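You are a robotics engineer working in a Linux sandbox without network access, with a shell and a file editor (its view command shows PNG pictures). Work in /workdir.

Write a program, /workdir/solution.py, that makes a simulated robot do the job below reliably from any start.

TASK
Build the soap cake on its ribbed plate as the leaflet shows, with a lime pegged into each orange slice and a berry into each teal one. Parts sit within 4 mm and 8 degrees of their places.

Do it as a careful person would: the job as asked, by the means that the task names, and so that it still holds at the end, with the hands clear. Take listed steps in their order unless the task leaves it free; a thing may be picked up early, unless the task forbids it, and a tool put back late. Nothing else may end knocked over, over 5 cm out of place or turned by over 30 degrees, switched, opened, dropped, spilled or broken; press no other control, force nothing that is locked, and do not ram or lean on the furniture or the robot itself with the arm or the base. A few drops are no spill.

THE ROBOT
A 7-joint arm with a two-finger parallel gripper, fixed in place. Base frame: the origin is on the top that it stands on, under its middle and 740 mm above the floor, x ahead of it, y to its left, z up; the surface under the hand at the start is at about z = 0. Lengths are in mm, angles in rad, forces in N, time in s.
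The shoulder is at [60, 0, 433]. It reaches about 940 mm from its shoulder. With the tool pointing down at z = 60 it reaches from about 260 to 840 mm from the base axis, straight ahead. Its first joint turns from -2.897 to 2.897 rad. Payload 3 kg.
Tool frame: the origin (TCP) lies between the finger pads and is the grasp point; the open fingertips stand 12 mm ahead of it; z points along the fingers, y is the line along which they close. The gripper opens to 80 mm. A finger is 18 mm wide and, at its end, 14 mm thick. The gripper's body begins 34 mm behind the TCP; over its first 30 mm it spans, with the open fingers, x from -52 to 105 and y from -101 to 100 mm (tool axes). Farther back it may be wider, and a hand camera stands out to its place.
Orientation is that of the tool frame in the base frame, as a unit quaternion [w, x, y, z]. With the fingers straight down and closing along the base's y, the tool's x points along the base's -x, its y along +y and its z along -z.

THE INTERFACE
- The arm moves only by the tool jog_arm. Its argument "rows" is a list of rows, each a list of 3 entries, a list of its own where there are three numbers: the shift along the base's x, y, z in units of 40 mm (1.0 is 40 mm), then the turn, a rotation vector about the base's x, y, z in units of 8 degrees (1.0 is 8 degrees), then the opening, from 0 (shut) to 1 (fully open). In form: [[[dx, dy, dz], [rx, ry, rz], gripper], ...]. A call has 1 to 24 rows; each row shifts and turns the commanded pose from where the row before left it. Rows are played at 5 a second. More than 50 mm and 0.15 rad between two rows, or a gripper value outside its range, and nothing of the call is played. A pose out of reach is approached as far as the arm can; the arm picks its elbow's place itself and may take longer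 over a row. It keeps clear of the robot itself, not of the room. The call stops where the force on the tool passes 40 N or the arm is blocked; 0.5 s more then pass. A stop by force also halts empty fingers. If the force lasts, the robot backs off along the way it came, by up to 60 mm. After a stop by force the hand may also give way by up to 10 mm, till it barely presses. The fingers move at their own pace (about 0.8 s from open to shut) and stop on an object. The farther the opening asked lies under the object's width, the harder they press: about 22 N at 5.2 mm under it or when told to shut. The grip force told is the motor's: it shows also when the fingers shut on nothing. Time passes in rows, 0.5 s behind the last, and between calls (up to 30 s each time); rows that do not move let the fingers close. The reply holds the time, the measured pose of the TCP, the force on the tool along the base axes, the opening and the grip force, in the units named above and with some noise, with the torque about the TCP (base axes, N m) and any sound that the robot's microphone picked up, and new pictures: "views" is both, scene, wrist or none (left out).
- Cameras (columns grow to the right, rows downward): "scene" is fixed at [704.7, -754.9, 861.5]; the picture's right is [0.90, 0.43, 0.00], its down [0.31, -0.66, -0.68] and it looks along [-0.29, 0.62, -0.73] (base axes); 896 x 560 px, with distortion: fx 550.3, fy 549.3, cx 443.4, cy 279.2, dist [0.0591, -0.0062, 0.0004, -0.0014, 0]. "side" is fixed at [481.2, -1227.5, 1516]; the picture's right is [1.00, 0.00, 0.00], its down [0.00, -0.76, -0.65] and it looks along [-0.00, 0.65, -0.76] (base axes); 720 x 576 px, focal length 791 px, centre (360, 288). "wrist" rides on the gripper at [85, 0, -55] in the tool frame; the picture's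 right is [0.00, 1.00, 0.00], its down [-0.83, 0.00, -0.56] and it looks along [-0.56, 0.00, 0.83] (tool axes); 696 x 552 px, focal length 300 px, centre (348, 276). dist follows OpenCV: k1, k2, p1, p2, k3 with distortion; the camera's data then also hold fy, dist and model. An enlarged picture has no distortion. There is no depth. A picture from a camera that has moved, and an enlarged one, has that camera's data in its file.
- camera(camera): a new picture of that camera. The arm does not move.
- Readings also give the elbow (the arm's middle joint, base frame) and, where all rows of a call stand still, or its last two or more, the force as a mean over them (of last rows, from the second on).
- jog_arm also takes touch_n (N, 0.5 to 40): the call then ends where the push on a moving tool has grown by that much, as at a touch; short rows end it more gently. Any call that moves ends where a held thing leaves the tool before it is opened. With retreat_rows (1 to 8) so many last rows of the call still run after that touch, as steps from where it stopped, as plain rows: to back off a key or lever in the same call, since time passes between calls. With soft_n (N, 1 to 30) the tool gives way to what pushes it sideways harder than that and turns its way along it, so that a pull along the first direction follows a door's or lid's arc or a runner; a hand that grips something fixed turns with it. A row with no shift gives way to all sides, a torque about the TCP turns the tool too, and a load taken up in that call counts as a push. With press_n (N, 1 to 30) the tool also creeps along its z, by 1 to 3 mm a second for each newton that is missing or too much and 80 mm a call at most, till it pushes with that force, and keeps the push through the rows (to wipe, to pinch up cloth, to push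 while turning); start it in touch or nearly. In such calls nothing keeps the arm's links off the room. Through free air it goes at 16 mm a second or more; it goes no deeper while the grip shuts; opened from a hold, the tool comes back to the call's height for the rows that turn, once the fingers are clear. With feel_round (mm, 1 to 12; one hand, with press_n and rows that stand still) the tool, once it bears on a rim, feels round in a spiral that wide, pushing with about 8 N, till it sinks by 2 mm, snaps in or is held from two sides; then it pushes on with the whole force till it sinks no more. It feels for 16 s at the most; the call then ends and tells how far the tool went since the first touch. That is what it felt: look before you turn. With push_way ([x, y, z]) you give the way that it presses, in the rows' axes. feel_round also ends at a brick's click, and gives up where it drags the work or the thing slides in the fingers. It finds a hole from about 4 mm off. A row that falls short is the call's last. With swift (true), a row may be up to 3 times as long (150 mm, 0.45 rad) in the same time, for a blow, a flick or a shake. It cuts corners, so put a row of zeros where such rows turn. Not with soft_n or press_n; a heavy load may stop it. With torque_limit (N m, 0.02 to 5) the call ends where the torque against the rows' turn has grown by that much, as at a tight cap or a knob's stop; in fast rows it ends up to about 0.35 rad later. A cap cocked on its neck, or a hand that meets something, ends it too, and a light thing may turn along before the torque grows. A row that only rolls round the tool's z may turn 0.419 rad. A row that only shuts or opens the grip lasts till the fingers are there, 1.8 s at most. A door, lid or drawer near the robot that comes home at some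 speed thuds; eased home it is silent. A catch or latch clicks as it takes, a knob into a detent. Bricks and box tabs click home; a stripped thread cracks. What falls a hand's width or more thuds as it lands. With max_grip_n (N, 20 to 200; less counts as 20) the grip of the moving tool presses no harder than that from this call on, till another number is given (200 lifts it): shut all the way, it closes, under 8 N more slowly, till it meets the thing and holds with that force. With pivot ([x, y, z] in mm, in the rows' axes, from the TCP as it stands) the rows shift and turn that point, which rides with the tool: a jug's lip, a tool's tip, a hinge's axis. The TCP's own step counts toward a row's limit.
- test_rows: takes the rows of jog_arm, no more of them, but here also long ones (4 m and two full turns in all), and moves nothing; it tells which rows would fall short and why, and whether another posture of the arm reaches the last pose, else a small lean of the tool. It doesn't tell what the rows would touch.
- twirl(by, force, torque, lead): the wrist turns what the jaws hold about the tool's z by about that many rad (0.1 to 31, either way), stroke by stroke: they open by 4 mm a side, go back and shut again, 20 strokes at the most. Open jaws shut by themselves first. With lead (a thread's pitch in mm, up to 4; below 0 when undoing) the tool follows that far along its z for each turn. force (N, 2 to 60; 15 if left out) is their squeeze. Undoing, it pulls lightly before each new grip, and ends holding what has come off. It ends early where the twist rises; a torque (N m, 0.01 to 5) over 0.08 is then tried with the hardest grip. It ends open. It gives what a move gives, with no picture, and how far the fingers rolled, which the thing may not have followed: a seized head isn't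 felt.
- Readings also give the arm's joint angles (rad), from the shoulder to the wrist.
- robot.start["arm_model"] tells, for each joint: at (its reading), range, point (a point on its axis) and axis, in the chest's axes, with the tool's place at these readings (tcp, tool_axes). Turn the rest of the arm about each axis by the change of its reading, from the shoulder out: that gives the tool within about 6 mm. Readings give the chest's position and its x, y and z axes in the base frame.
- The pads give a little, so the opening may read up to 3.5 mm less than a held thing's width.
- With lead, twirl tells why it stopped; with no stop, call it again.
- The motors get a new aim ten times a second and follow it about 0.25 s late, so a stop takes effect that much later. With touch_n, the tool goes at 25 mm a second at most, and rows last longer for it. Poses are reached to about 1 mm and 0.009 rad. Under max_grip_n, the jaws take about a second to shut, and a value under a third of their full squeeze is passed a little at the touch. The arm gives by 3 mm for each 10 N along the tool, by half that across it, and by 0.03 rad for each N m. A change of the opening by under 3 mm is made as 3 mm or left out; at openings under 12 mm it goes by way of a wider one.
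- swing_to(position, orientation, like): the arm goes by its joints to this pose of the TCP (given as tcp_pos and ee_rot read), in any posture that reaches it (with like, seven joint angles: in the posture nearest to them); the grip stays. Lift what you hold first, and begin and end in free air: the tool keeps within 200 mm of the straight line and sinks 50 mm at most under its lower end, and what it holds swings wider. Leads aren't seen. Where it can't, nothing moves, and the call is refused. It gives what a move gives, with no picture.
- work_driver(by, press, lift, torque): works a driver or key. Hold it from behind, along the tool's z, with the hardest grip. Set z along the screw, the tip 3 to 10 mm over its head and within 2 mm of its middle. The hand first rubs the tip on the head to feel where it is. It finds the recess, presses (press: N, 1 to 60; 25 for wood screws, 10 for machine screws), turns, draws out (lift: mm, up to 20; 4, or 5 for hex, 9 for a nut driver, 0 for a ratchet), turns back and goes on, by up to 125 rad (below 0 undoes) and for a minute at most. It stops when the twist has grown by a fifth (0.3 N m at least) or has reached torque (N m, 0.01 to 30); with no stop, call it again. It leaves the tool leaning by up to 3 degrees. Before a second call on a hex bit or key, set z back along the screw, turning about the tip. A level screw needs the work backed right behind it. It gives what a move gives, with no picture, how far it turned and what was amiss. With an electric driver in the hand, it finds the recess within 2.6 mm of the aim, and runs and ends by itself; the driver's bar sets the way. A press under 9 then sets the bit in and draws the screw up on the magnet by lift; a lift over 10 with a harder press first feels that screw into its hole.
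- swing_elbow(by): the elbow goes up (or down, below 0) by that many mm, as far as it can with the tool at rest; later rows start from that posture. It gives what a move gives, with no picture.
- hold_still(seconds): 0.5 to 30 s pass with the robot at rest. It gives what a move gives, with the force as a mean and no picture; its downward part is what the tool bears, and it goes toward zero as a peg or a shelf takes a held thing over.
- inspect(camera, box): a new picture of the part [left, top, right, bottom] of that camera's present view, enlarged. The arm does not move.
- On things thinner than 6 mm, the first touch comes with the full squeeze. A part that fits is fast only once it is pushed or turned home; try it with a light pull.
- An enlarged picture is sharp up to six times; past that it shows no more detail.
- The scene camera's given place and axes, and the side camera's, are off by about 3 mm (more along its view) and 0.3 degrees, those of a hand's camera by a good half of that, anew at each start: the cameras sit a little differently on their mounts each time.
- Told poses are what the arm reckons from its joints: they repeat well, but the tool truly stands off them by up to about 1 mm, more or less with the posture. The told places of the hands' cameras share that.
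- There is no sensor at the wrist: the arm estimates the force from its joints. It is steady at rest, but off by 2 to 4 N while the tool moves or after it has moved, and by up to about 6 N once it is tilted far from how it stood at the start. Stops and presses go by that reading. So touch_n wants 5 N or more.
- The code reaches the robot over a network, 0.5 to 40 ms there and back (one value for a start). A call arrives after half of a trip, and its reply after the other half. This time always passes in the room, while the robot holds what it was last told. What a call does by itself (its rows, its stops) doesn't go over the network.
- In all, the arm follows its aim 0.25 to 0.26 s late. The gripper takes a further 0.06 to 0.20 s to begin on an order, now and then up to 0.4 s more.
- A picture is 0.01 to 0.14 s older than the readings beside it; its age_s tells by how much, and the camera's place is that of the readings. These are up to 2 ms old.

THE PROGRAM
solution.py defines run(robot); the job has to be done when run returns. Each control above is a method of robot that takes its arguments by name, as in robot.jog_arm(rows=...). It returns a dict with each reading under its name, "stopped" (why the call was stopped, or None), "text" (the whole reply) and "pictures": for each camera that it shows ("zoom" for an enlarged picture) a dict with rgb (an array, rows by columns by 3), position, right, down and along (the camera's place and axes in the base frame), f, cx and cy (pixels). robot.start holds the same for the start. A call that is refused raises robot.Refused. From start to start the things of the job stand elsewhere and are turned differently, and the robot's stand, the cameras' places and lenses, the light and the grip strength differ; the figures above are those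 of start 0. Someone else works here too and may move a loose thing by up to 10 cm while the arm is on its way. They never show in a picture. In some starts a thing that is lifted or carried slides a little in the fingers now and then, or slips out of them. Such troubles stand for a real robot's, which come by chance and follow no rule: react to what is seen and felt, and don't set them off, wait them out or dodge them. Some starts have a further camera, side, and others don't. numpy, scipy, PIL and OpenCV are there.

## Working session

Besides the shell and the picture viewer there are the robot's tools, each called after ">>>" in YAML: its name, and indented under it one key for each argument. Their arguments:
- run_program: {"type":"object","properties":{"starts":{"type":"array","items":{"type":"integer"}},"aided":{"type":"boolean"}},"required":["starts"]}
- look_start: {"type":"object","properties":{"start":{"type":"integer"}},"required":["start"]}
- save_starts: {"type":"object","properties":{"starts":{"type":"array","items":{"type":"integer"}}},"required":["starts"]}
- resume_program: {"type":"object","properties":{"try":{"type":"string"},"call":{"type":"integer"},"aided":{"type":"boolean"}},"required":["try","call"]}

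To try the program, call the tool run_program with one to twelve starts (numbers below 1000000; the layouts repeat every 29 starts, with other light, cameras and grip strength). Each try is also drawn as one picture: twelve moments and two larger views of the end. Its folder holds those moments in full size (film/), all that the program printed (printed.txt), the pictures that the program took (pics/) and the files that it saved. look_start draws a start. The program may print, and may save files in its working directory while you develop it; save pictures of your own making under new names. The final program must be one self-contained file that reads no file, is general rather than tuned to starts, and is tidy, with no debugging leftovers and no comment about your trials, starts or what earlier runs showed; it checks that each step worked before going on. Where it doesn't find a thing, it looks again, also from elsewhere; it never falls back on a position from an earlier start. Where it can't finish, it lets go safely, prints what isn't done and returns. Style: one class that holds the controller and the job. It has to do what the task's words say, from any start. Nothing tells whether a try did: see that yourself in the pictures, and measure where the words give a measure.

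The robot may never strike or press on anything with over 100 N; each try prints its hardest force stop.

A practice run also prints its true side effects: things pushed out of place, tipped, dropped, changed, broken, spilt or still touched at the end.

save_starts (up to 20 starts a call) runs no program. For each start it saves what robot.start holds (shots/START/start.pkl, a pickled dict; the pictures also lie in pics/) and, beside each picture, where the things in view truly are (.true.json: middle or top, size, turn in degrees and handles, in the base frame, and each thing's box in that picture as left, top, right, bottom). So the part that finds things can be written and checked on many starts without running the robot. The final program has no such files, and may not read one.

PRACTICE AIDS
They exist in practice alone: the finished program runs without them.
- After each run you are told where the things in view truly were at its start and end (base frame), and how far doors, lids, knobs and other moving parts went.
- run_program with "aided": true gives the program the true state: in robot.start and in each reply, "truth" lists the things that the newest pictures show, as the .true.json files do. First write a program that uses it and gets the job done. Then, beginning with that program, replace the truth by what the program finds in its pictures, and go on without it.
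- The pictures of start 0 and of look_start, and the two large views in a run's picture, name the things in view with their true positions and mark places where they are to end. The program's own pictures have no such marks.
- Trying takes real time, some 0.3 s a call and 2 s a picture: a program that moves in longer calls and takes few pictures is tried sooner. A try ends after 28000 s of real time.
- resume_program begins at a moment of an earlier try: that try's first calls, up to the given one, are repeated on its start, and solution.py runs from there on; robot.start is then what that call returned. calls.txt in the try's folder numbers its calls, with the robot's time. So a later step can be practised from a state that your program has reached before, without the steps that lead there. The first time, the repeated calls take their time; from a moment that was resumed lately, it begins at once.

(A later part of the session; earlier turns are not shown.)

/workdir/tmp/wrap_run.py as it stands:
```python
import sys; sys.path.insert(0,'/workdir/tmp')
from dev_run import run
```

View /workdir/runs/021_start34/film.png

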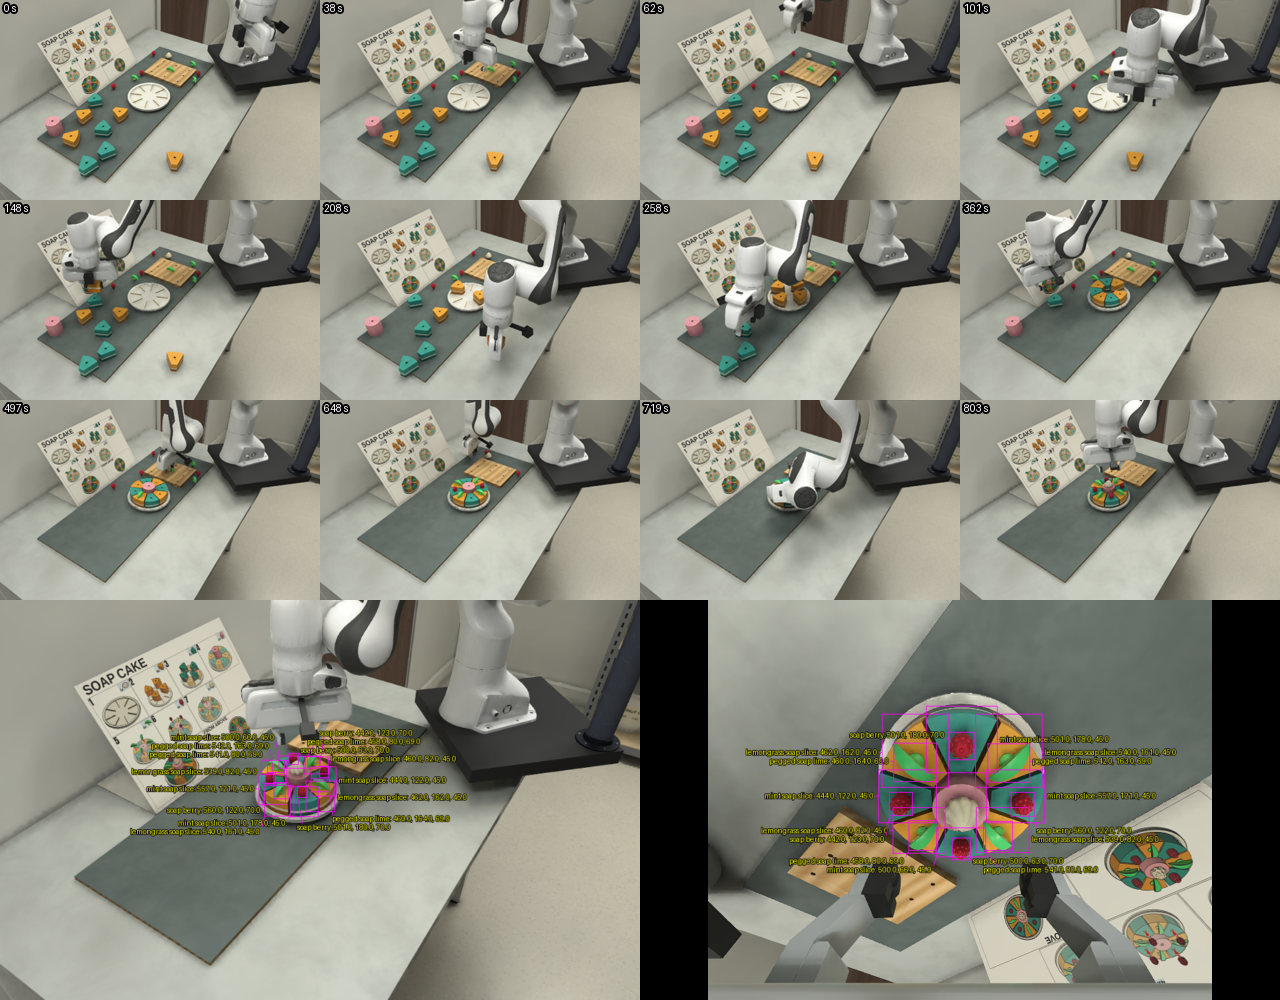

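```bash
cd /workdir && cp tmp/wrap_run.py solution.py && cp -r src src_021
```

```text
(no output)
```

>>> run_program:
  starts: [2,6,11,12,13,17,18,22,23,25,26,27]

```text
start 2: the program ran to its end; ended at 1506 s after 1092 calls; force stops 0; side effects: none; picture: runs/022_start2/film.png
truly, at the start (base frame, mm): lemongrass soap slice middle [356.0, 219.0, 20.0], turned 63.0 degrees; pegged soap lime middle [160.0, -79.0, 25.0], turned 150.0 degrees; mint soap slice middle [776.0, 401.0, 24.0], turned -76.0 degrees; soap berry middle [209.0, -104.0, 26.0], turned -165.0 degrees; lemongrass soap slice middle [801.0, 114.0, 29.0], turned -132.0 degrees; pegged soap lime middle [224.0, -189.0, 25.0], turned 26.0 degrees; mint soap slice middle [578.0, 402.0, 24.0], turned 36.0 degrees; soap berry middle [503.0, -60.0, 26.0], turned 41.0 degrees; lemongrass soap slice middle [884.0, 211.0, 29.0], turned 28.0 degrees; pegged soap lime middle [445.0, -151.0, 16.0], turned -52.0 degrees; mint soap slice middle [641.0, 114.0, 29.0], turned 57.0 degrees; soap berry middle [395.0, -223.0, 26.0], turned 14.0 degrees; lemongrass soap slice middle [603.0, 182.0, 29.0], turned 135.0 degrees; pegged soap lime middle [465.0, -133.0, 25.0], turned 35.0 degrees; mint soap slice middle [691.0, 212.0, 29.0], turned -80.0 degrees; soap berry middle [554.0, 1.0, 26.0], turned 103.0 degrees
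truly, at the end (base frame, mm): lemongrass soap slice middle [504.0, 126.0, 45.0], turned 46.0 degrees; pegged soap lime middle [114.0, -45.0, 7.0], turned 21.0 degrees; mint soap slice middle [465.0, 143.0, 45.0], turned 90.0 degrees; soap berry middle [209.0, -104.0, 26.0], turned -165.0 degrees; lemongrass soap slice middle [426.0, 126.0, 45.0], turned 135.0 degrees; pegged soap lime middle [424.0, 45.0, 69.0], turned 135.0 degrees; mint soap slice middle [464.0, 30.0, 45.0], turned -91.0 degrees; soap berry middle [503.0, -60.0, 26.0], turned 41.0 degrees; lemongrass soap slice middle [504.0, 46.0, 45.0], turned -46.0 degrees; pegged soap lime middle [445.0, -151.0, 16.0], turned -52.0 degrees; mint soap slice middle [410.0, 86.0, 45.0], turned -180.0 degrees; soap berry middle [395.0, -223.0, 26.0], turned 14.0 degrees; lemongrass soap slice middle [425.0, 47.0, 45.0], turned -136.0 degrees; pegged soap lime middle [507.0, 128.0, 69.0], turned 135.0 degrees; mint soap slice middle [520.0, 86.0, 45.0], turned 0.0 degrees; soap berry middle [554.0, 1.0, 26.0], turned 103.0 degrees
2750s 19 setbacks; CUT

start 6: the program ran to its end; ended at 1549 s after 1116 calls; force stops 0; side effects: none; picture: runs/022_start6/film.png
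truly, at the start (base frame, mm): lemongrass soap slice middle [567.0, 413.0, 20.0], turned 52.0 degrees; pegged soap lime middle [207.0, -4.0, 13.0], turned 139.0 degrees; mint soap slice middle [546.0, 255.0, 29.0], turned 171.0 degrees; soap berry middle [221.0, -170.0, 26.0], turned 18.0 degrees; lemongrass soap slice middle [732.0, 181.0, 29.0], turned 135.0 degrees; pegged soap lime middle [222.0, 52.0, 16.0], turned 52.0 degrees; mint soap slice middle [665.0, 374.0, 29.0], turned 135.0 degrees; soap berry middle [431.0, -60.0, 26.0], turned -37.0 degrees; lemongrass soap slice middle [883.0, 216.0, 29.0], turned 79.0 degrees; pegged soap lime middle [496.0, -129.0, 25.0], turned 0.0 degrees; mint soap slice middle [558.0, -63.0, 29.0], turned 115.0 degrees; soap berry middle [380.0, -240.0, 26.0], turned -91.0 degrees; lemongrass soap slice middle [603.0, 182.0, 29.0], turned 135.0 degrees; pegged soap lime middle [419.0, -101.0, 29.0], turned -135.0 degrees; mint soap slice middle [817.0, 150.0, 29.0], turned 116.0 degrees; soap berry middle [445.0, -168.0, 26.0], turned 2.0 degrees
truly, at the end (base frame, mm): lemongrass soap slice middle [506.0, 125.0, 45.0], turned 46.0 degrees; pegged soap lime middle [206.0, -4.0, 13.0], turned 140.0 degrees; mint soap slice middle [466.0, 30.0, 45.0], turned -89.0 degrees; soap berry middle [221.0, -170.0, 26.0], turned 18.0 degrees; lemongrass soap slice middle [427.0, 126.0, 45.0], turned 135.0 degrees; pegged soap lime middle [507.0, 44.0, 69.0], turned 45.0 degrees; mint soap slice middle [521.0, 85.0, 45.0], turned 0.0 degrees; soap berry middle [431.0, -60.0, 26.0], turned -37.0 degrees; lemongrass soap slice middle [505.0, 47.0, 45.0], turned -45.0 degrees; pegged soap lime middle [508.0, 127.0, 69.0], turned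 -45.0 degrees; mint soap slice middle [410.0, 86.0, 45.0], turned -180.0 degrees; soap berry middle [380.0, -240.0, 26.0], turned -91.0 degrees; lemongrass soap slice middle [426.0, 47.0, 45.0], turned -134.0 degrees; pegged soap lime middle [425.0, 45.0, 69.0], turned 135.0 degrees; mint soap slice middle [466.0, 143.0, 45.0], turned 90.0 degrees; soap berry middle [445.0, -168.0, 26.0], turned 2.0 degrees
2720s 32 setbacks; CUT

start 11: the program ran to its end; ended at 970 s after 741 calls; force stops 0; side effects: none; picture: runs/022_start11/film.png
truly, at the start (base frame, mm): lemongrass soap slice middle [564.0, 208.0, 29.0], turned 81.0 degrees; pegged soap lime middle [228.0, 24.0, 16.0], turned -95.0 degrees; mint soap slice middle [392.0, 309.0, 20.0], turned -117.0 degrees; soap berry middle [233.0, -174.0, 26.0], turned 77.0 degrees; lemongrass soap slice middle [740.0, 169.0, 29.0], turned -10.0 degrees; pegged soap lime middle [380.0, 186.0, 16.0], turned -21.0 degrees; mint soap slice middle [666.0, 419.0, 29.0], turned 136.0 degrees; soap berry middle [453.0, -208.0, 26.0], turned 146.0 degrees; lemongrass soap slice middle [782.0, 340.0, 29.0], turned -38.0 degrees; pegged soap lime middle [394.0, -15.0, 25.0], turned 32.0 degrees; mint soap slice middle [628.0, 28.0, 29.0], turned 151.0 degrees; soap berry middle [328.0, -236.0, 26.0], turned 49.0 degrees; lemongrass soap slice middle [617.0, 147.0, 29.0], turned 136.0 degrees; pegged soap lime middle [451.0, -63.0, 16.0], turned -60.0 degrees; mint soap slice middle [667.0, 246.0, 29.0], turned 135.0 degrees; soap berry middle [402.0, -175.0, 26.0], turned -161.0 degrees
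truly, at the end (base frame, mm): lemongrass soap slice middle [427.0, 47.0, 45.0], turned -135.0 degrees; pegged soap lime middle [507.0, 45.0, 69.0], turned -135.0 degrees; mint soap slice middle [465.0, 31.0, 45.0], turned -91.0 degrees; soap berry middle [233.0, -174.0, 26.0], turned 77.0 degrees; lemongrass soap slice middle [505.0, 47.0, 45.0], turned -45.0 degrees; pegged soap lime middle [506.0, 129.0, 69.0], turned -45.0 degrees; mint soap slice middle [465.0, 143.0, 45.0], turned 90.0 degrees; soap berry middle [453.0, -208.0, 26.0], turned 146.0 degrees; lemongrass soap slice middle [426.0, 126.0, 45.0], turned 135.0 degrees; pegged soap lime middle [425.0, 46.0, 69.0], turned 135.0 degrees; mint soap slice middle [521.0, 87.0, 45.0], turned 0.0 degrees; soap berry middle [328.0, -236.0, 26.0], turned 49.0 degrees; lemongrass soap slice middle [504.0, 126.0, 45.0], turned 45.0 degrees; pegged soap lime middle [451.0, -63.0, 16.0], turned -60.0 degrees; mint soap slice middle [410.0, 86.0, 45.0], turned -180.0 degrees; soap berry middle [402.0, -175.0, 26.0], turned -161.0 degrees
1909s 30 setbacks; Not done: lime, berry, berry, berry, berry, cream

start 12: the program ran to its end; ended at 1446 s after 1253 calls; force stops 0; side effects: none; picture: runs/022_start12/film.png
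truly, at the start (base frame, mm): lemongrass soap slice middle [568.0, 190.0, 29.0], turned 117.0 degrees; pegged soap lime middle [179.0, -38.0, 25.0], turned 162.0 degrees; mint soap slice middle [347.0, 247.0, 20.0], turned 132.0 degrees; soap berry middle [174.0, -157.0, 18.0], turned -47.0 degrees; lemongrass soap slice middle [732.0, 181.0, 29.0], turned 135.0 degrees; pegged soap lime middle [224.0, 5.0, 25.0], turned 106.0 degrees; mint soap slice middle [426.0, 322.0, 20.0], turned -25.0 degrees; soap berry middle [403.0, -26.0, 26.0], turned 90.0 degrees; lemongrass soap slice middle [663.0, 225.0, 29.0], turned 35.0 degrees; pegged soap lime middle [379.0, -141.0, 29.0], turned 74.0 degrees; mint soap slice middle [662.0, 103.0, 29.0], turned 49.0 degrees; soap berry middle [250.0, -204.0, 26.0], turned -64.0 degrees; lemongrass soap slice middle [600.0, 2.0, 29.0], turned 70.0 degrees; pegged soap lime middle [438.0, -49.0, 16.0], turned -154.0 degrees; mint soap slice middle [805.0, 360.0, 26.0], turned 59.0 degrees; soap berry middle [507.0, -67.0, 26.0], turned -103.0 degrees
truly, at the end (base frame, mm): lemongrass soap slice middle [425.0, 46.0, 45.0], turned -135.0 degrees; pegged soap lime middle [151.0, -45.0, 10.0], turned -42.0 degrees; mint soap slice middle [409.0, 85.0, 45.0], turned -180.0 degrees; soap berry middle [174.0, -157.0, 19.0], turned -47.0 degrees; lemongrass soap slice middle [504.0, 46.0, 45.0], turned -45.0 degrees; pegged soap lime middle [423.0, 43.0, 69.0], turned 135.0 degrees; mint soap slice middle [464.0, 30.0, 45.0], turned -90.0 degrees; soap berry middle [669.0, 176.0, 26.0], turned 92.0 degrees; lemongrass soap slice middle [425.0, 125.0, 45.0], turned 135.0 degrees; mint soap slice middle [464.0, 142.0, 45.0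], turned 90.0 degrees; soap berry middle [250.0, -204.0, 26.0], turned -64.0 degrees; lemongrass soap slice middle [504.0, 126.0, 45.0], turned 45.0 degrees; pegged soap lime middle [506.0, 44.0, 69.0], turned 44.0 degrees; mint soap slice middle [521.0, 85.0, 45.0], turned 0.0 degrees; soap berry middle [507.0, -67.0, 26.0], turned -103.0 degrees; round rose soap middle [464.0, 86.0, 54.0], turned -147.0 degrees
2708s 26 setbacks; CUT

start 13: the program ran to its end; ended at 1159 s after 910 calls; force stops 0; side effects: none; picture: runs/022_start13/film.png
truly, at the start (base frame, mm): lemongrass soap slice middle [697.0, 410.0, 29.0], turned 158.0 degrees; pegged soap lime middle [180.0, 6.0, 16.0], turned 85.0 degrees; mint soap slice middle [383.0, 323.0, 20.0], turned -37.0 degrees; soap berry middle [173.0, -116.0, 26.0], turned 163.0 degrees; lemongrass soap slice middle [741.0, 307.0, 29.0], turned -63.0 degrees; pegged soap lime middle [251.0, 26.0, 25.0], turned -22.0 degrees; mint soap slice middle [569.0, 319.0, 29.0], turned 134.0 degrees; soap berry middle [366.0, -48.0, 30.0], turned -135.0 degrees; lemongrass soap slice middle [846.0, 219.0, 29.0], turned -49.0 degrees; pegged soap lime middle [439.0, -37.0, 16.0], turned 115.0 degrees; mint soap slice middle [512.0, -71.0, 29.0], turned 137.0 degrees; soap berry middle [320.0, -215.0, 26.0], turned 161.0 degrees; lemongrass soap slice middle [692.0, 69.0, 29.0], turned -81.0 degrees; pegged soap lime middle [574.0, -44.0, 25.0], turned -139.0 degrees; mint soap slice middle [667.0, 246.0, 29.0], turned 135.0 degrees; soap berry middle [442.0, -137.0, 26.0], turned -64.0 degrees
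truly, at the end (base frame, mm): lemongrass soap slice middle [505.0, 46.0, 45.0], turned -45.0 degrees; pegged soap lime middle [423.0, 127.0, 69.0], turned 45.0 degrees; mint soap slice middle [410.0, 86.0, 45.0], turned 180.0 degrees; soap berry middle [464.0, 28.0, 70.0], turned 92.0 degrees; lemongrass soap slice middle [505.0, 126.0, 45.0], turned 45.0 degrees; pegged soap lime middle [507.0, 44.0, 69.0], turned -135.0 degrees; mint soap slice middle [521.0, 86.0, 45.0], turned 0.0 degrees; soap berry middle [464.0, 144.0, 70.0], turned -128.0 degrees; lemongrass soap slice middle [425.0, 125.0, 45.0], turned 135.0 degrees; pegged soap lime middle [507.0, 128.0, 69.0], turned 134.0 degrees; mint soap slice middle [465.0, 30.0, 45.0], turned -90.0 degrees; soap berry middle [408.0, 87.0, 70.0], turned 180.0 degrees; lemongrass soap slice middle [425.0, 46.0, 45.0], turned -135.0 degrees; pegged soap lime middle [424.0, 45.0, 69.0], turned -45.0 degrees; mint soap slice middle [465.0, 142.0, 45.0], turned 90.0 degrees; soap berry middle [524.0, 86.0, 70.0], turned -45.0 degrees
2285s 3 setbacks; The cake is complete.

start 17: the program ran to its end; ended at 1324 s after 1009 calls; force stops 0; side effects: none; picture: runs/022_start17/film.png
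truly, at the start (base frame, mm): lemongrass soap slice middle [168.0, 364.0, 29.0], turned 23.0 degrees; pegged soap lime middle [179.0, -117.0, 25.0], turned 37.0 degrees; mint soap slice middle [84.0, 537.0, 20.0], turned -138.0 degrees; soap berry middle [235.0, 64.0, 26.0], turned 116.0 degrees; lemongrass soap slice middle [389.0, 445.0, 29.0], turned -180.0 degrees; pegged soap lime middle [284.0, -149.0, 25.0], turned -83.0 degrees; mint soap slice middle [277.0, 563.0, 29.0], turned -126.0 degrees; soap berry middle [410.0, 284.0, 26.0], turned -85.0 degrees; lemongrass soap slice middle [488.0, 448.0, 29.0], turned -172.0 degrees; pegged soap lime middle [345.0, 77.0, 16.0], turned 1.0 degrees; mint soap slice middle [437.0, 361.0, 29.0], turned -150.0 degrees; soap berry middle [354.0, -162.0, 26.0], turned 89.0 degrees; lemongrass soap slice middle [297.0, 355.0, 29.0], turned -180.0 degrees; pegged soap lime middle [452.0, 112.0, 25.0], turned -99.0 degrees; mint soap slice middle [306.0, 462.0, 29.0], turned 140.0 degrees; soap berry middle [423.0, 204.0, 26.0], turned 119.0 degrees
truly, at the end (base frame, mm): lemongrass soap slice middle [212.0, 191.0, 45.0], turned -180.0 degrees; pegged soap lime middle [267.0, 131.0, 69.0], turned -180.0 degrees; mint soap slice middle [227.0, 152.0, 48.0], turned -133.0 degrees; soap berry middle [235.0, 64.0, 26.0], turned 116.0 degrees; lemongrass soap slice middle [324.0, 190.0, 45.0], turned 0.0 degrees; pegged soap lime middle [267.0, 250.0, 69.0], turned 0.0 degrees; mint soap slice middle [308.0, 230.0, 45.0], turned 46.0 degrees; soap berry middle [310.0, 232.0, 70.0], turned -97.0 degrees; lemongrass soap slice middle [268.0, 247.0, 45.0], turned 90.0 degrees; pegged soap lime middle [209.0, 192.0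, 69.0], turned -90.0 degrees; mint soap slice middle [227.0, 230.0, 45.0], turned 135.0 degrees; soap berry middle [354.0, -162.0, 26.0], turned 89.0 degrees; lemongrass soap slice middle [268.0, 134.0, 45.0], turned -90.0 degrees; pegged soap lime middle [327.0, 190.0, 69.0], turned -90.0 degrees; mint soap slice middle [308.0, 151.0, 45.0], turned -45.0 degrees; soap berry middle [423.0, 204.0, 26.0], turned 119.0 degrees
2724s 4 setbacks; CUT

start 18: the program ran to its end; ended at 943 s after 744 calls; force stops 0; side effects: none; picture: runs/022_start18/film.png
truly, at the start (base frame, mm): lemongrass soap slice middle [680.0, 487.0, 24.0], turned -151.0 degrees; pegged soap lime middle [269.0, 117.0, 16.0], turned 103.0 degrees; mint soap slice middle [592.0, 285.0, 29.0], turned 19.0 degrees; soap berry middle [183.0, -149.0, 26.0], turned 116.0 degrees; lemongrass soap slice middle [824.0, 170.0, 29.0], turned -43.0 degrees; pegged soap lime middle [157.0, -124.0, 25.0], turned 130.0 degrees; mint soap slice middle [784.0, 399.0, 24.0], turned -79.0 degrees; soap berry middle [489.0, -139.0, 26.0], turned 139.0 degrees; lemongrass soap slice middle [730.0, 309.0, 29.0], turned 135.0 degrees; pegged soap lime middle [404.0, -31.0, 25.0], turned -153.0 degrees; mint soap slice middle [708.0, 92.0, 29.0], turned 154.0 degrees; soap berry middle [424.0, -226.0, 26.0], turned 28.0 degrees; lemongrass soap slice middle [631.0, 147.0, 29.0], turned -22.0 degrees; pegged soap lime middle [455.0, -159.0, 16.0], turned 93.0 degrees; mint soap slice middle [667.0, 246.0, 29.0], turned 135.0 degrees; soap berry middle [620.0, -40.0, 26.0], turned -98.0 degrees
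truly, at the end (base frame, mm): lemongrass soap slice middle [505.0, 48.0, 45.0], turned -45.0 degrees; pegged soap lime middle [507.0, 47.0, 69.0], turned 44.0 degrees; mint soap slice middle [465.0, 31.0, 45.0], turned -90.0 degrees; soap berry middle [465.0, 146.0, 70.0], turned -83.0 degrees; lemongrass soap slice middle [426.0, 125.0, 45.0], turned 135.0 degrees; pegged soap lime middle [424.0, 127.0, 69.0], turned 44.0 degrees; mint soap slice middle [522.0, 87.0, 45.0], turned 0.0 degrees; soap berry middle [407.0, 87.0, 70.0], turned 156.0 degrees; lemongrass soap slice middle [504.0, 125.0, 45.0], turned 45.0 degrees; pegged soap lime middle [426.0, 46.0, 69.0], turned -45.0 degrees; mint soap slice middle [465.0, 143.0, 45.0], turned 90.0 degrees; soap berry middle [465.0, 28.0, 70.0], turned 19.0 degrees; lemongrass soap slice middle [427.0, 48.0, 45.0], turned -135.0 degrees; pegged soap lime middle [506.0, 128.0, 69.0], turned -45.0 degrees; mint soap slice middle [410.0, 87.0, 45.0], turned -179.0 degrees; soap berry middle [525.0, 88.0, 70.0], turned -53.0 degrees
1919s 0 setbacks; The cake is complete.

start 22: the program ran to its end; ended at 1455 s after 1116 calls; force stops 0; side effects: none; picture: runs/022_start22/film.png
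truly, at the start (base frame, mm): lemongrass soap slice middle [551.0, 233.0, 29.0], turned -42.0 degrees; pegged soap lime middle [356.0, 26.0, 16.0], turned -39.0 degrees; mint soap slice middle [732.0, 439.0, 25.0], turned -79.0 degrees; soap berry middle [199.0, -127.0, 26.0], turned 128.0 degrees; lemongrass soap slice middle [880.0, 240.0, 29.0], turned 152.0 degrees; pegged soap lime middle [214.0, 6.0, 14.0], turned -44.0 degrees; mint soap slice middle [605.0, 413.0, 27.0], turned -168.0 degrees; soap berry middle [486.0, -152.0, 26.0], turned 69.0 degrees; lemongrass soap slice middle [802.0, 154.0, 29.0], turned -44.0 degrees; pegged soap lime middle [327.0, -88.0, 29.0], turned -135.0 degrees; mint soap slice middle [697.0, 125.0, 29.0], turned 172.0 degrees; soap berry middle [378.0, -208.0, 26.0], turned -78.0 degrees; lemongrass soap slice middle [648.0, 219.0, 29.0], turned 49.0 degrees; pegged soap lime middle [430.0, -59.0, 25.0], turned 24.0 degrees; mint soap slice middle [718.0, 271.0, 29.0], turned 149.0 degrees; soap berry middle [505.0, -93.0, 26.0], turned -98.0 degrees
truly, at the end (base frame, mm): lemongrass soap slice middle [426.0, 47.0, 45.0], turned -136.0 degrees; pegged soap lime middle [356.0, 26.0, 16.0], turned -39.0 degrees; mint soap slice middle [465.0, 141.0, 45.0], turned 90.0 degrees; soap berry middle [199.0, -127.0, 26.0], turned 128.0 degrees; lemongrass soap slice middle [503.0, 46.0, 48.0], turned -45.0 degrees; pegged soap lime middle [214.0, 5.0, 14.0], turned -40.0 degrees; mint soap slice middle [409.0, 86.0, 45.0], turned -180.0 degrees; soap berry middle [486.0, -152.0, 26.0], turned 69.0 degrees; lemongrass soap slice middle [426.0, 126.0, 45.0], turned 135.0 degrees; pegged soap lime middle [425.0, 45.0, 69.0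], turned -45.0 degrees; mint soap slice middle [521.0, 86.0, 45.0], turned 0.0 degrees; soap berry middle [378.0, -208.0, 26.0], turned -78.0 degrees; lemongrass soap slice middle [505.0, 126.0, 45.0], turned 45.0 degrees; pegged soap lime middle [508.0, 128.0, 69.0], turned 135.0 degrees; mint soap slice middle [465.0, 31.0, 45.0], turned -90.0 degrees; soap berry middle [505.0, -93.0, 26.0], turned -98.0 degrees
2703s 31 setbacks; Not done: lime, lime, berry, berry, berry, berry, cream

start 23: the program ran to its end; ended at 1055 s after 806 calls; force stops 0; side effects: none; picture: runs/022_start23/film.png
truly, at the start (base frame, mm): lemongrass soap slice middle [450.0, 277.0, 23.0], turned -140.0 degrees; pegged soap lime middle [235.0, 8.0, 25.0], turned -123.0 degrees; mint soap slice middle [375.0, 205.0, 23.0], turned -116.0 degrees; soap berry middle [228.0, 101.0, 9.0], turned 43.0 degrees; lemongrass soap slice middle [767.0, 216.0, 29.0], turned 135.0 degrees; pegged soap lime middle [236.0, -76.0, 25.0], turned -127.0 degrees; mint soap slice middle [592.0, 400.0, 26.0], turned 27.0 degrees; soap berry middle [641.0, -19.0, 26.0], turned -124.0 degrees; lemongrass soap slice middle [812.0, 397.0, 29.0], turned 12.0 degrees; pegged soap lime middle [532.0, -59.0, 25.0], turned -129.0 degrees; mint soap slice middle [703.0, 152.0, 29.0], turned 135.0 degrees; soap berry middle [322.0, -92.0, 30.0], turned -135.0 degrees; lemongrass soap slice middle [676.0, 254.0, 29.0], turned -97.0 degrees; pegged soap lime middle [440.0, 28.0, 16.0], turned 134.0 degrees; mint soap slice middle [823.0, 165.0, 29.0], turned 123.0 degrees; soap berry middle [488.0, -163.0, 26.0], turned 110.0 degrees
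truly, at the end (base frame, mm): lemongrass soap slice middle [462.0, 161.0, 45.0], turned 136.0 degrees; pegged soap lime middle [542.0, 80.0, 69.0], turned -135.0 degrees; mint soap slice middle [557.0, 122.0, 45.0], turned 0.0 degrees; soap berry middle [228.0, 101.0, 9.0], turned 43.0 degrees; lemongrass soap slice middle [461.0, 82.0, 45.0], turned -135.0 degrees; pegged soap lime middle [460.0, 81.0, 69.0], turned -45.0 degrees; mint soap slice middle [500.0, 67.0, 45.0], turned -90.0 degrees; soap berry middle [641.0, -19.0, 26.0], turned -124.0 degrees; lemongrass soap slice middle [540.0, 161.0, 45.0], turned 45.0 degrees; pegged soap lime middle [542.0, 163.0, 69.0], turned -45.0 degrees; mint soap slice middle [445.0, 121.0, 45.0], turned -179.0 degrees; soap berry middle [322.0, -92.0, 30.0], turned -135.0 degrees; lemongrass soap slice middle [541.0, 82.0, 45.0], turned -45.0 degrees; pegged soap lime middle [440.0, 28.0, 16.0], turned 134.0 degrees; mint soap slice middle [501.0, 178.0, 45.0], turned 91.0 degrees; soap berry middle [488.0, -163.0, 26.0], turned 110.0 degrees
2096s 30 setbacks; Not done: lime, berry, berry, berry, berry, cream

start 25: the program ran to its end; ended at 808 s after 632 calls; force stops 0; side effects: none; picture: runs/022_start25/film.png
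truly, at the start (base frame, mm): lemongrass soap slice middle [310.0, -485.0, 24.0], turned -42.0 degrees; pegged soap lime middle [-6.0, -187.0, 16.0], turned 150.0 degrees; mint soap slice middle [244.0, -644.0, 29.0], turned 57.0 degrees; soap berry middle [-42.0, -280.0, 26.0], turned -16.0 degrees; lemongrass soap slice middle [224.0, -815.0, 25.0], turned 138.0 degrees; pegged soap lime middle [93.0, -255.0, 16.0], turned 33.0 degrees; mint soap slice middle [447.0, -476.0, 20.0], turned -110.0 degrees; soap berry middle [-45.0, -587.0, 26.0], turned -8.0 degrees; lemongrass soap slice middle [100.0, -778.0, 29.0], turned 20.0 degrees; pegged soap lime middle [-125.0, -506.0, 25.0], turned -168.0 degrees; mint soap slice middle [47.0, -597.0, 29.0], turned 45.0 degrees; soap berry middle [-300.0, -188.0, 26.0], turned -104.0 degrees; lemongrass soap slice middle [111.0, -544.0, 29.0], turned -37.0 degrees; pegged soap lime middle [-247.0, -354.0, 25.0], turned -135.0 degrees; mint soap slice middle [175.0, -596.0, 29.0], turned 45.0 degrees; soap berry middle [-146.0, -382.0, 26.0], turned -10.0 degrees
truly, at the end (base frame, mm): lemongrass soap slice middle [55.0, -355.0, 45.0], turned 46.0 degrees; pegged soap lime middle [-25.0, -353.0, 69.0], turned -137.0 degrees; mint soap slice middle [15.0, -451.0, 45.0], turned -90.0 degrees; soap berry middle [-43.0, -394.0, 70.0], turned -102.0 degrees; lemongrass soap slice middle [54.0, -433.0, 45.0], turned -45.0 degrees; pegged soap lime middle [56.0, -436.0, 69.0], turned 45.0 degrees; mint soap slice middle [-40.0, -394.0, 45.0], turned 180.0 degrees; soap berry middle [16.0, -454.0, 70.0], turned 14.0 degrees; lemongrass soap slice middle [-24.0, -355.0, 45.0], turned 135.0 degrees; pegged soap lime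 middle [-26.0, -437.0, 69.0], turned -44.0 degrees; mint soap slice middle [16.0, -339.0, 45.0], turned 90.0 degrees; soap berry middle [16.0, -336.0, 70.0], turned -49.0 degrees; lemongrass soap slice middle [-24.0, -435.0, 45.0], turned -135.0 degrees; pegged soap lime middle [57.0, -353.0, 69.0], turned -45.0 degrees; mint soap slice middle [72.0, -394.0, 45.0], turned 0.0 degrees; soap berry middle [75.0, -395.0, 70.0], turned -30.0 degrees
1747s 0 setbacks; The cake is complete.

start 26: the program ran to its end; ended at 859 s after 695 calls; force stops 0; side effects: none; picture: runs/022_start26/film.png
truly, at the start (base frame, mm): lemongrass soap slice middle [515.0, 272.0, 29.0], turned 142.0 degrees; pegged soap lime middle [262.0, 80.0, 16.0], turned 43.0 degrees; mint soap slice middle [438.0, 387.0, 20.0], turned 36.0 degrees; soap berry middle [210.0, 54.0, 17.0], turned -161.0 degrees; lemongrass soap slice middle [784.0, 146.0, 29.0], turned -13.0 degrees; pegged soap lime middle [173.0, -12.0, 16.0], turned 114.0 degrees; mint soap slice middle [695.0, 471.0, 26.0], turned 53.0 degrees; soap berry middle [402.0, -27.0, 26.0], turned 142.0 degrees; lemongrass soap slice middle [749.0, 333.0, 29.0], turned -84.0 degrees; pegged soap lime middle [540.0, -78.0, 25.0], turned -164.0 degrees; mint soap slice middle [620.0, 25.0, 29.0], turned 135.0 degrees; soap berry middle [310.0, -227.0, 26.0], turned -85.0 degrees; lemongrass soap slice middle [603.0, 182.0, 29.0], turned 135.0 degrees; pegged soap lime middle [457.0, -195.0, 25.0], turned -70.0 degrees; mint soap slice middle [667.0, 246.0, 29.0], turned 135.0 degrees; soap berry middle [421.0, -167.0, 26.0], turned -154.0 degrees
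truly, at the end (base frame, mm): lemongrass soap slice middle [427.0, 47.0, 45.0], turned -135.0 degrees; pegged soap lime middle [507.0, 44.0, 69.0], turned 45.0 degrees; mint soap slice middle [521.0, 86.0, 45.0], turned -1.0 degrees; soap berry middle [465.0, 143.0, 70.0], turned -131.0 degrees; lemongrass soap slice middle [505.0, 46.0, 45.0], turned -45.0 degrees; pegged soap lime middle [425.0, 128.0, 69.0], turned -135.0 degrees; mint soap slice middle [465.0, 30.0, 45.0], turned -91.0 degrees; soap berry middle [409.0, 86.0, 70.0], turned 103.0 degrees; lemongrass soap slice middle [427.0, 126.0, 45.0], turned 135.0 degrees; pegged soap lime middle [507.0, 128.0, 69.0], turned -45.0 degrees; mint soap slice middle [411.0, 86.0, 45.0], turned -180.0 degrees; soap berry middle [465.0, 27.0, 70.0], turned -168.0 degrees; lemongrass soap slice middle [505.0, 126.0, 45.0], turned 45.0 degrees; pegged soap lime middle [426.0, 45.0, 69.0], turned 135.0 degrees; mint soap slice middle [465.0, 141.0, 45.0], turned 90.0 degrees; soap berry middle [524.0, 85.0, 70.0], turned -68.0 degrees
1783s 2 setbacks; The cake is complete.

start 27: the program ran to its end; ended at 1333 s after 1067 calls; force stops 0; side effects: none; picture: runs/022_start27/film.png
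truly, at the start (base frame, mm): lemongrass soap slice middle [491.0, 343.0, 20.0], turned 52.0 degrees; pegged soap lime middle [427.0, 213.0, 25.0], turned 135.0 degrees; mint soap slice middle [585.0, 286.0, 29.0], turned -42.0 degrees; soap berry middle [200.0, 45.0, 9.0], turned 50.0 degrees; lemongrass soap slice middle [826.0, 172.0, 29.0], turned -135.0 degrees; pegged soap lime middle [182.0, -29.0, 14.0], turned -43.0 degrees; mint soap slice middle [713.0, 414.0, 29.0], turned -136.0 degrees; soap berry middle [593.0, -62.0, 26.0], turned 80.0 degrees; lemongrass soap slice middle [693.0, 222.0, 29.0], turned -154.0 degrees; pegged soap lime middle [477.0, -138.0, 25.0], turned -53.0 degrees; mint soap slice middle [739.0, 109.0, 29.0], turned -143.0 degrees; soap berry middle [267.0, -177.0, 26.0], turned -46.0 degrees; lemongrass soap slice middle [603.0, 182.0, 29.0], turned 135.0 degrees; pegged soap lime middle [518.0, -68.0, 25.0], turned -157.0 degrees; mint soap slice middle [812.0, 349.0, 27.0], turned 70.0 degrees; soap berry middle [581.0, -19.0, 26.0], turned 29.0 degrees
truly, at the end (base frame, mm): lemongrass soap slice middle [505.0, 126.0, 45.0], turned 46.0 degrees; pegged soap lime middle [507.0, 46.0, 69.0], turned 44.0 degrees; mint soap slice middle [522.0, 87.0, 45.0], turned 0.0 degrees; soap berry middle [200.0, 45.0, 9.0], turned 50.0 degrees; lemongrass soap slice middle [505.0, 48.0, 45.0], turned -45.0 degrees; pegged soap lime middle [181.0, -29.0, 14.0], turned -40.0 degrees; mint soap slice middle [465.0, 29.0, 45.0], turned -90.0 degrees; soap berry middle [593.0, -62.0, 26.0], turned 80.0 degrees; lemongrass soap slice middle [426.0, 47.0, 45.0], turned -136.0 degrees; pegged soap lime middle [425.0, 46.0, 69.0], turned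 -45.0 degrees; mint soap slice middle [466.0, 142.0, 45.0], turned 90.0 degrees; soap berry middle [267.0, -177.0, 26.0], turned -46.0 degrees; lemongrass soap slice middle [426.0, 126.0, 45.0], turned 135.0 degrees; pegged soap lime middle [507.0, 127.0, 69.0], turned -45.0 degrees; mint soap slice middle [410.0, 85.0, 45.0], turned 180.0 degrees; soap berry middle [581.0, -19.0, 26.0], turned 29.0 degrees
2504s 30 setbacks; Not done: lime, berry, berry, berry, berry, cream
```

```bash
cd /workdir/tmp && cat lg.py; cat st.py; for s in 2 6 11 12; do echo == $s; grep -E "PICK|###" ../runs/022_start$s/log.txt | grep -vE "PICK (orange|teal|core)" | cut -c1-170 | awk 'NR<=14' ; done
```

```text
"""compact view of run logs: only anomalies. usage: lg.py RUN [starts...] [-a t0 t1]"""
import sys,glob,re
import numpy as np
def nums(s): return [float(x) for x in re.findall(r'-?\d+\.?\d*',s)]
def show(f):
    L=open(f).read().split('\n'); out=[]; lastpick=None; seen=False; prev=None; rep=0
    for l in L:
        b=l[7:]; flag=False
        if b.startswith('survey'): seen=True; flag=int(b.split()[1])!=18
        elif b.startswith('PICK'):
            lastpick=re.sub(r' +',' ',l); c=float(re.search(r'cost (\S+)',b)[1]); continue
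        elif b.startswith('  fit'):
            m=re.search(r'fit (\S+) (\S+) #\d+ d \[(.*?)\] r \[(.*?)\] sup (\S+)',b); d=np.array(nums(m[3])); r=np.array(nums(m[4])); s=float(m[5])
            if m[2] in('core','berry','cream'): r=r[:2]
            flag=np.linalg.norm(d)>2 or np.linalg.norm(r)>4 or s<(0.45 if m[1]=='check_load' else 0.65)
        elif b.startswith('  hole'):
            flag='None' in b or np.linalg.norm(nums(b.split('[')[1]))>2
        elif b.startswith('  descend'):
            m=re.search(r'to (\S+) short (\S+)',b); flag=float(m[2])-float(m[1])>2.2
        elif b.startswith('  rec'): flag=seen or float(re.search(r'sup (\S+)',b)[1])<0.6
        elif b.startswith('  closed'): flag=False
        elif b.startswith('  stopped'): flag='changed by as much' not in b
        elif b.startswith('INSPECT'): flag=False
        else: flag=bool(l.strip())
        if flag:
            key=re.sub(r'[-\d. ]+','',l)
            if key==prev:
                rep+=1
                if rep>1: lastpick=None; continue
            else:
                if rep>1: out.append(f'       (x{rep-1} more)')
                rep=0
            prev=key
            if lastpick: out.append(lastpick[:150]); lastpick=None
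            out.append('  '+re.sub(r' +',' ',l)[:170])
    print('==',f.split('/')[-2]); print('\n'.join(out[:MAX]))
    if len(out)>MAX: print('...',len(out)-MAX,'more; last:',out[-1])
a=sys.argv[1:]; MAX=45
if '-m' in a: i=a.index('-m'); MAX=int(a[i+1]); del a[i:i+2]
if '-a' in a:
    i=a.index('-a'); t0,t1=float(a[i+1]),float(a[i+2])
    for l in open(f'/workdir/runs/{a[0]}_start{a[1]}/log.txt'):
        try: t=float(l[:6])
        except: t=t0
        if t0<=t<=t1 and 'changed by as much' not in l: print(re.sub(r' +',' ',l.rstrip())[:170])
else:
    for f in ([f'/workdir/runs/{a[0]}_start{s}/log.txt' for s in a[1:]] or sorted(glob.glob(f'/workdir/runs/{a[0]}_start*/log.txt'))): show(f)
"""load a saved state into an offline CakeBuilder"""
import sys,pickle,glob,numpy as np,cv2
sys.path.insert(0,'/workdir/tmp')
import cake
from cake import *
np.set_printoptions(precision=2,suppress=True,linewidth=200)
def state(run,s,n):
    d=pickle.load(open(glob.glob(f'/workdir/runs/{run}_start{s}/dbg/{n:03d}_*.pkl')[0],'rb'))
    b=CakeBuilder.__new__(CakeBuilder); j=d.pop('joints'); b.__dict__.update(d)
    b.furniture.height=(cv2.imdecode(b.furniture.height,-1)/10).astype(np.float32)
    T=arm_frames(j)[2]; x,y,z,w=Rotation.from_matrix(T[:3,:3]).as_quat()
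    b.reading={'joint angles':j,'tcp_pos':T[:3,3],'ee_rot':[w,x,y,z],'width':80.0}; b.load=None
    return b
def item(run,s,n):
    d=pickle.load(open(glob.glob(f'/workdir/runs/{run}_start{s}/dbg/{n:03d}_*.pkl')[0],'rb'))
    for v in d['views']: v.image=cv2.imdecode(v.image,1)
    return Record(**d)
def draw(v,kind,poses,cols=((255,0,255),(0,255,0),(0,200,255)),w=520):
    im=v.image.copy()
    for p in outline(v,kind)[0].astype(int): im[p[1],p[0]]=(255,255,255)
    for T,c in zip(poses,cols):
        for piece in SHAPES[kind]:
            px=project(v,carry(T,piece))[0]; cv2.polylines(im,[(cv2.convexHull(px.astype(np.float32))*16).astype(np.int32)],True,c,1,cv2.LINE_AA,4)
    return cv2.resize(im,(w,int(w*im.shape[0]/im.shape[1])),interpolation=cv2.INTER_AREA)
def sheet(ims,cols,name='/workdir/tmp/m0.png'):
    h=max(i.shape[0] for i in ims); w=max(i.shape[1] for i in ims); rows=(len(ims)+cols-1)//cols; S=np.zeros((rows*h,cols*w,3),np.uint8)
    for k,i in enumerate(ims): S[k//cols*h:k//cols*h+i.shape[0],k%cols*w:k%cols*w+i.shape[1]]=i
    cv2.imwrite(name,S[...,::-1])
def show(items,cols=3,w=460):
    ims=[]
    for run,s,n in items:
        d=item(run,s,n)
        for v in d.views:
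            if hasattr(d,'kind'): im=draw(v,d.kind,[d.before,d.after],w=w)
            else:
                im=v.image.copy(); cv2.polylines(im,[project(v,d.place+ring(3.7,0,24))[0].astype(np.int32)],True,(255,0,255)); im=cv2.resize(im,(w,int(w*im.shape[0]/im.shape[1])))
            cv2.putText(im,f'{s}#{n}',(5,18),0,0.6,(255,255,0),2); ims.append(im)
    sheet(ims,cols)
if __name__=='__main__':
    run=sys.argv[1]; show([(run,*map(int,a.split('#'))) for a in sys.argv[2:]])
== 2
   416 ### Setback: the fingers missed a orange part.
   637 PICK lime [ 465.1 -133.1   25.7] t0 h35 cost 0.0 w13/39 [ 465. -133.   43.] lean 0 cam 0 sl -0  -> [506. 127.  53.] t0 l0 3s #89 call 512
   668 PICK lime [ 444.5 -151.7   17.3] t93 h130 cost 2.6 w32/40 [ 444. -155.   27.] lean 3 cam 2 sl 3  -> [581. 275.  18.] t94 l2 7s #95 call 537
   712 ### Setback: the fingers missed a lime part.
   712 PICK lime [ 444.7 -151.6   15.7] t100 h161 cost 2.6 w32/42 [ 446. -156.   25.] lean 5 cam 3 sl 4  -> [559. 297.  18.] t94 l4 9s #98 call 568
   765 ### Setback: the fingers missed a lime part.
   765 PICK lime [ 444.7 -151.8   17.3] t92 h124 cost 3.8 w44/54 [ 445. -153.   23.] lean 1 cam -0 sl -1  -> [570. 270.  18.] t94 l2 12s #101 call 602
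   816 ### Setback: the fingers missed a lime part.
   816 PICK lime [ 444.7 -151.6   16.1] t99 h161 cost 4.2 w32/42 [ 445. -153.   27.] lean 21 cam 21 sl 4  -> [559. 297.  18.] t94 l21 8s #104 call 636
   868 ### Setback: the fingers missed a lime part.
   868 PICK lime [ 444.7 -151.5   16.6] t94 h138 cost 4.2 w44/54 [ 444. -152.   25.] lean 5 cam 5 sl -2  -> [636. 252.  18.] t94 l5 7s #107 call 670
   922 ### Setback: the fingers missed a lime part.
   922 PICK lime [ 444.8 -151.6   16.7] t95 h141 cost 4.5 w32/40 [ 445. -155.   25.] lean 18 cam -18 sl 1  -> [581. 275.  18.] t94 l19 8s #110 call 705
   976 ### Setback: the fingers missed a lime part.
== 6
   398 ### Setback: a teal part slipped out of the fingers.
   569 ### Setback: a core part slipped out of the fingers.
   618 PICK lime [ 496.  -128.9   25. ] t0 h-180 cost 0.3 w13/39 [ 496. -128.   42.] lean 15 cam 15 sl 0  -> [507. 127.  52.] t0 l15 3s #85 call 489
   650 PICK lime [ 419.  -100.7   28.2] t0 h45 cost 0.5 w13/27 [ 419. -100.   45.] lean 10 cam 10 sl -0  -> [424.  45.  52.] t0 l10 2s #91 call 513
   685 PICK lime [221.9  52.5  16.2] t0 h52 cost 1.6 w13/39 [224.  51.  32.] lean 37 cam 37 sl -0  -> [506.  44.  52.] t0 l38 5s #97 call 538
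   745 ### Setback: no grasp for any lime part.
   767 ### Setback: no grasp for any lime part.
   795 ### Setback: no grasp for any lime part.
   823 ### Setback: no grasp for any lime part.
   851 ### Setback: no grasp for any lime part.
   879 ### Setback: no grasp for any lime part.
   907 ### Setback: no grasp for any lime part.
   935 ### Setback: no grasp for any lime part.
   963 ### Setback: no grasp for any lime part.
== 11
   451 PICK lime [380.1 186.5  15.6] t0 h160 cost 0.2 w13/27 [380. 186.  32.] lean 0 cam 0 sl 0  -> [507. 129.  52.] t0 l0 2s #74 call 379
   485 PICK lime [394.3 -15.   25.5] t0 h32 cost 0.6 w13/23 [395. -15.  42.] lean 8 cam 8 sl -0  -> [425.  45.  52.] t0 l8 2s #80 call 404
   516 PICK lime [228.1  24.2  15.7] t0 h85 cost 1.2 w13/39 [230.  24.  32.] lean 33 cam 33 sl 0  -> [507.  45.  52.] t0 l33 2s #86 call 428
   562 ### Setback: no grasp for any lime part.
   579 ### Setback: no grasp for any lime part.
   592 ### Setback: no grasp for any lime part.
   605 ### Setback: no grasp for any lime part.
   618 ### Setback: no grasp for any lime part.
   630 ### Setback: no grasp for any lime part.
   643 ### Setback: no grasp for any lime part.
   656 ### Setback: no grasp for any lime part.
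   668 ### Setback: no grasp for any lime part.
   686 ### Setback: no grasp for any lime part.
   699 ### Setback: no grasp for any lime part.
== 12
   150 ### Setback: a orange part is not where it was.
   518 ### Setback: a core part slipped out of the fingers.
   569 PICK lime [ 378.9 -141.6   28.2] t0 h75 cost 0.0 w13/39 [ 379. -142.   45.] lean 0 cam -0 sl 0  -> [506. 128.  53.] t0 l0 2s #85 call 466
   602 PICK lime [223.9   5.2  24.1] t0 h106 cost 1.4 w13/39 [226.   6.  40.] lean 35 cam 35 sl 0  -> [424.  44.  53.] t0 l35 2s #91 call 490
   632 PICK berry [402.7 -26.2  25.3] t0 h5 cost 0.4 w20/34 [403. -26.  37.] lean 8 cam 8 sl 0  -> [570. 286.   9.] t0 l8 5s #97 call 514
   677 PICK lime [437.5 -49.9  16.6] t93 h-149 cost 2.0 w32/46 [438. -47.  26.] lean 3 cam -0 sl -3  -> [ 326. -288.   18.] t94 l9 12s #102 call 546
   732 PICK lime [ 314.9 -299.4   17.2] t94 h-2 cost 6.3 w46/72 [ 312. -302.   24.] lean 12 cam -12 sl -0  -> [423. 127.  53.] t5 l78 1s #107 call 580
   788 ### Setback: a lime part slipped out of the fingers.
   788 PICK lime [ 397.5 -219.9   25.8] t169 h80 cost 5.9 w45/51 [ 396. -223.   35.] lean 40 cam 40 sl 0  -> [656. 177.  32.] t125 l15 17s #111 call 619
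   853 PICK lime [661.9 181.9  16.6] t93 h174 cost 6.4 w46/72 [665. 185.  24.] lean 8 cam -8 sl -0  -> [423. 127.  53.] t5 l80 1s #116 call 656
   887 PICK lime [506.6  44.1  68.4] t0 h-178 cost 0.1 w13/39 [507.  44.  85.] lean 0 cam -0 sl 0  -> [507.  44.  53.] t0 l0 0s #122 call 683
   920 PICK berry [569.4 284.7  25.2] t0 h-3 cost 0.0 w20/46 [569. 285.  35.] lean 0 cam 0 sl 0  -> [625. 241.   9.] t0 l0 7s #128 call 710
   964 PICK berry [624.  240.7  25.3] t0 h-3 cost 0.0 w20/46 [624. 241.  35.] lean 0 cam -0 sl 0  -> [670. 176.   9.] t0 l0 6s #133 call 742
  1018 PICK lime [178.8 -37.9  25. ] t0 h162 cost 5.0 ROUGH w35/61 [185. -35.  43.] lean 53 cam 53 sl 0 way [44. 20.] -> [ 315. -299.    9.] t0 l53 8s #138 call 777
```

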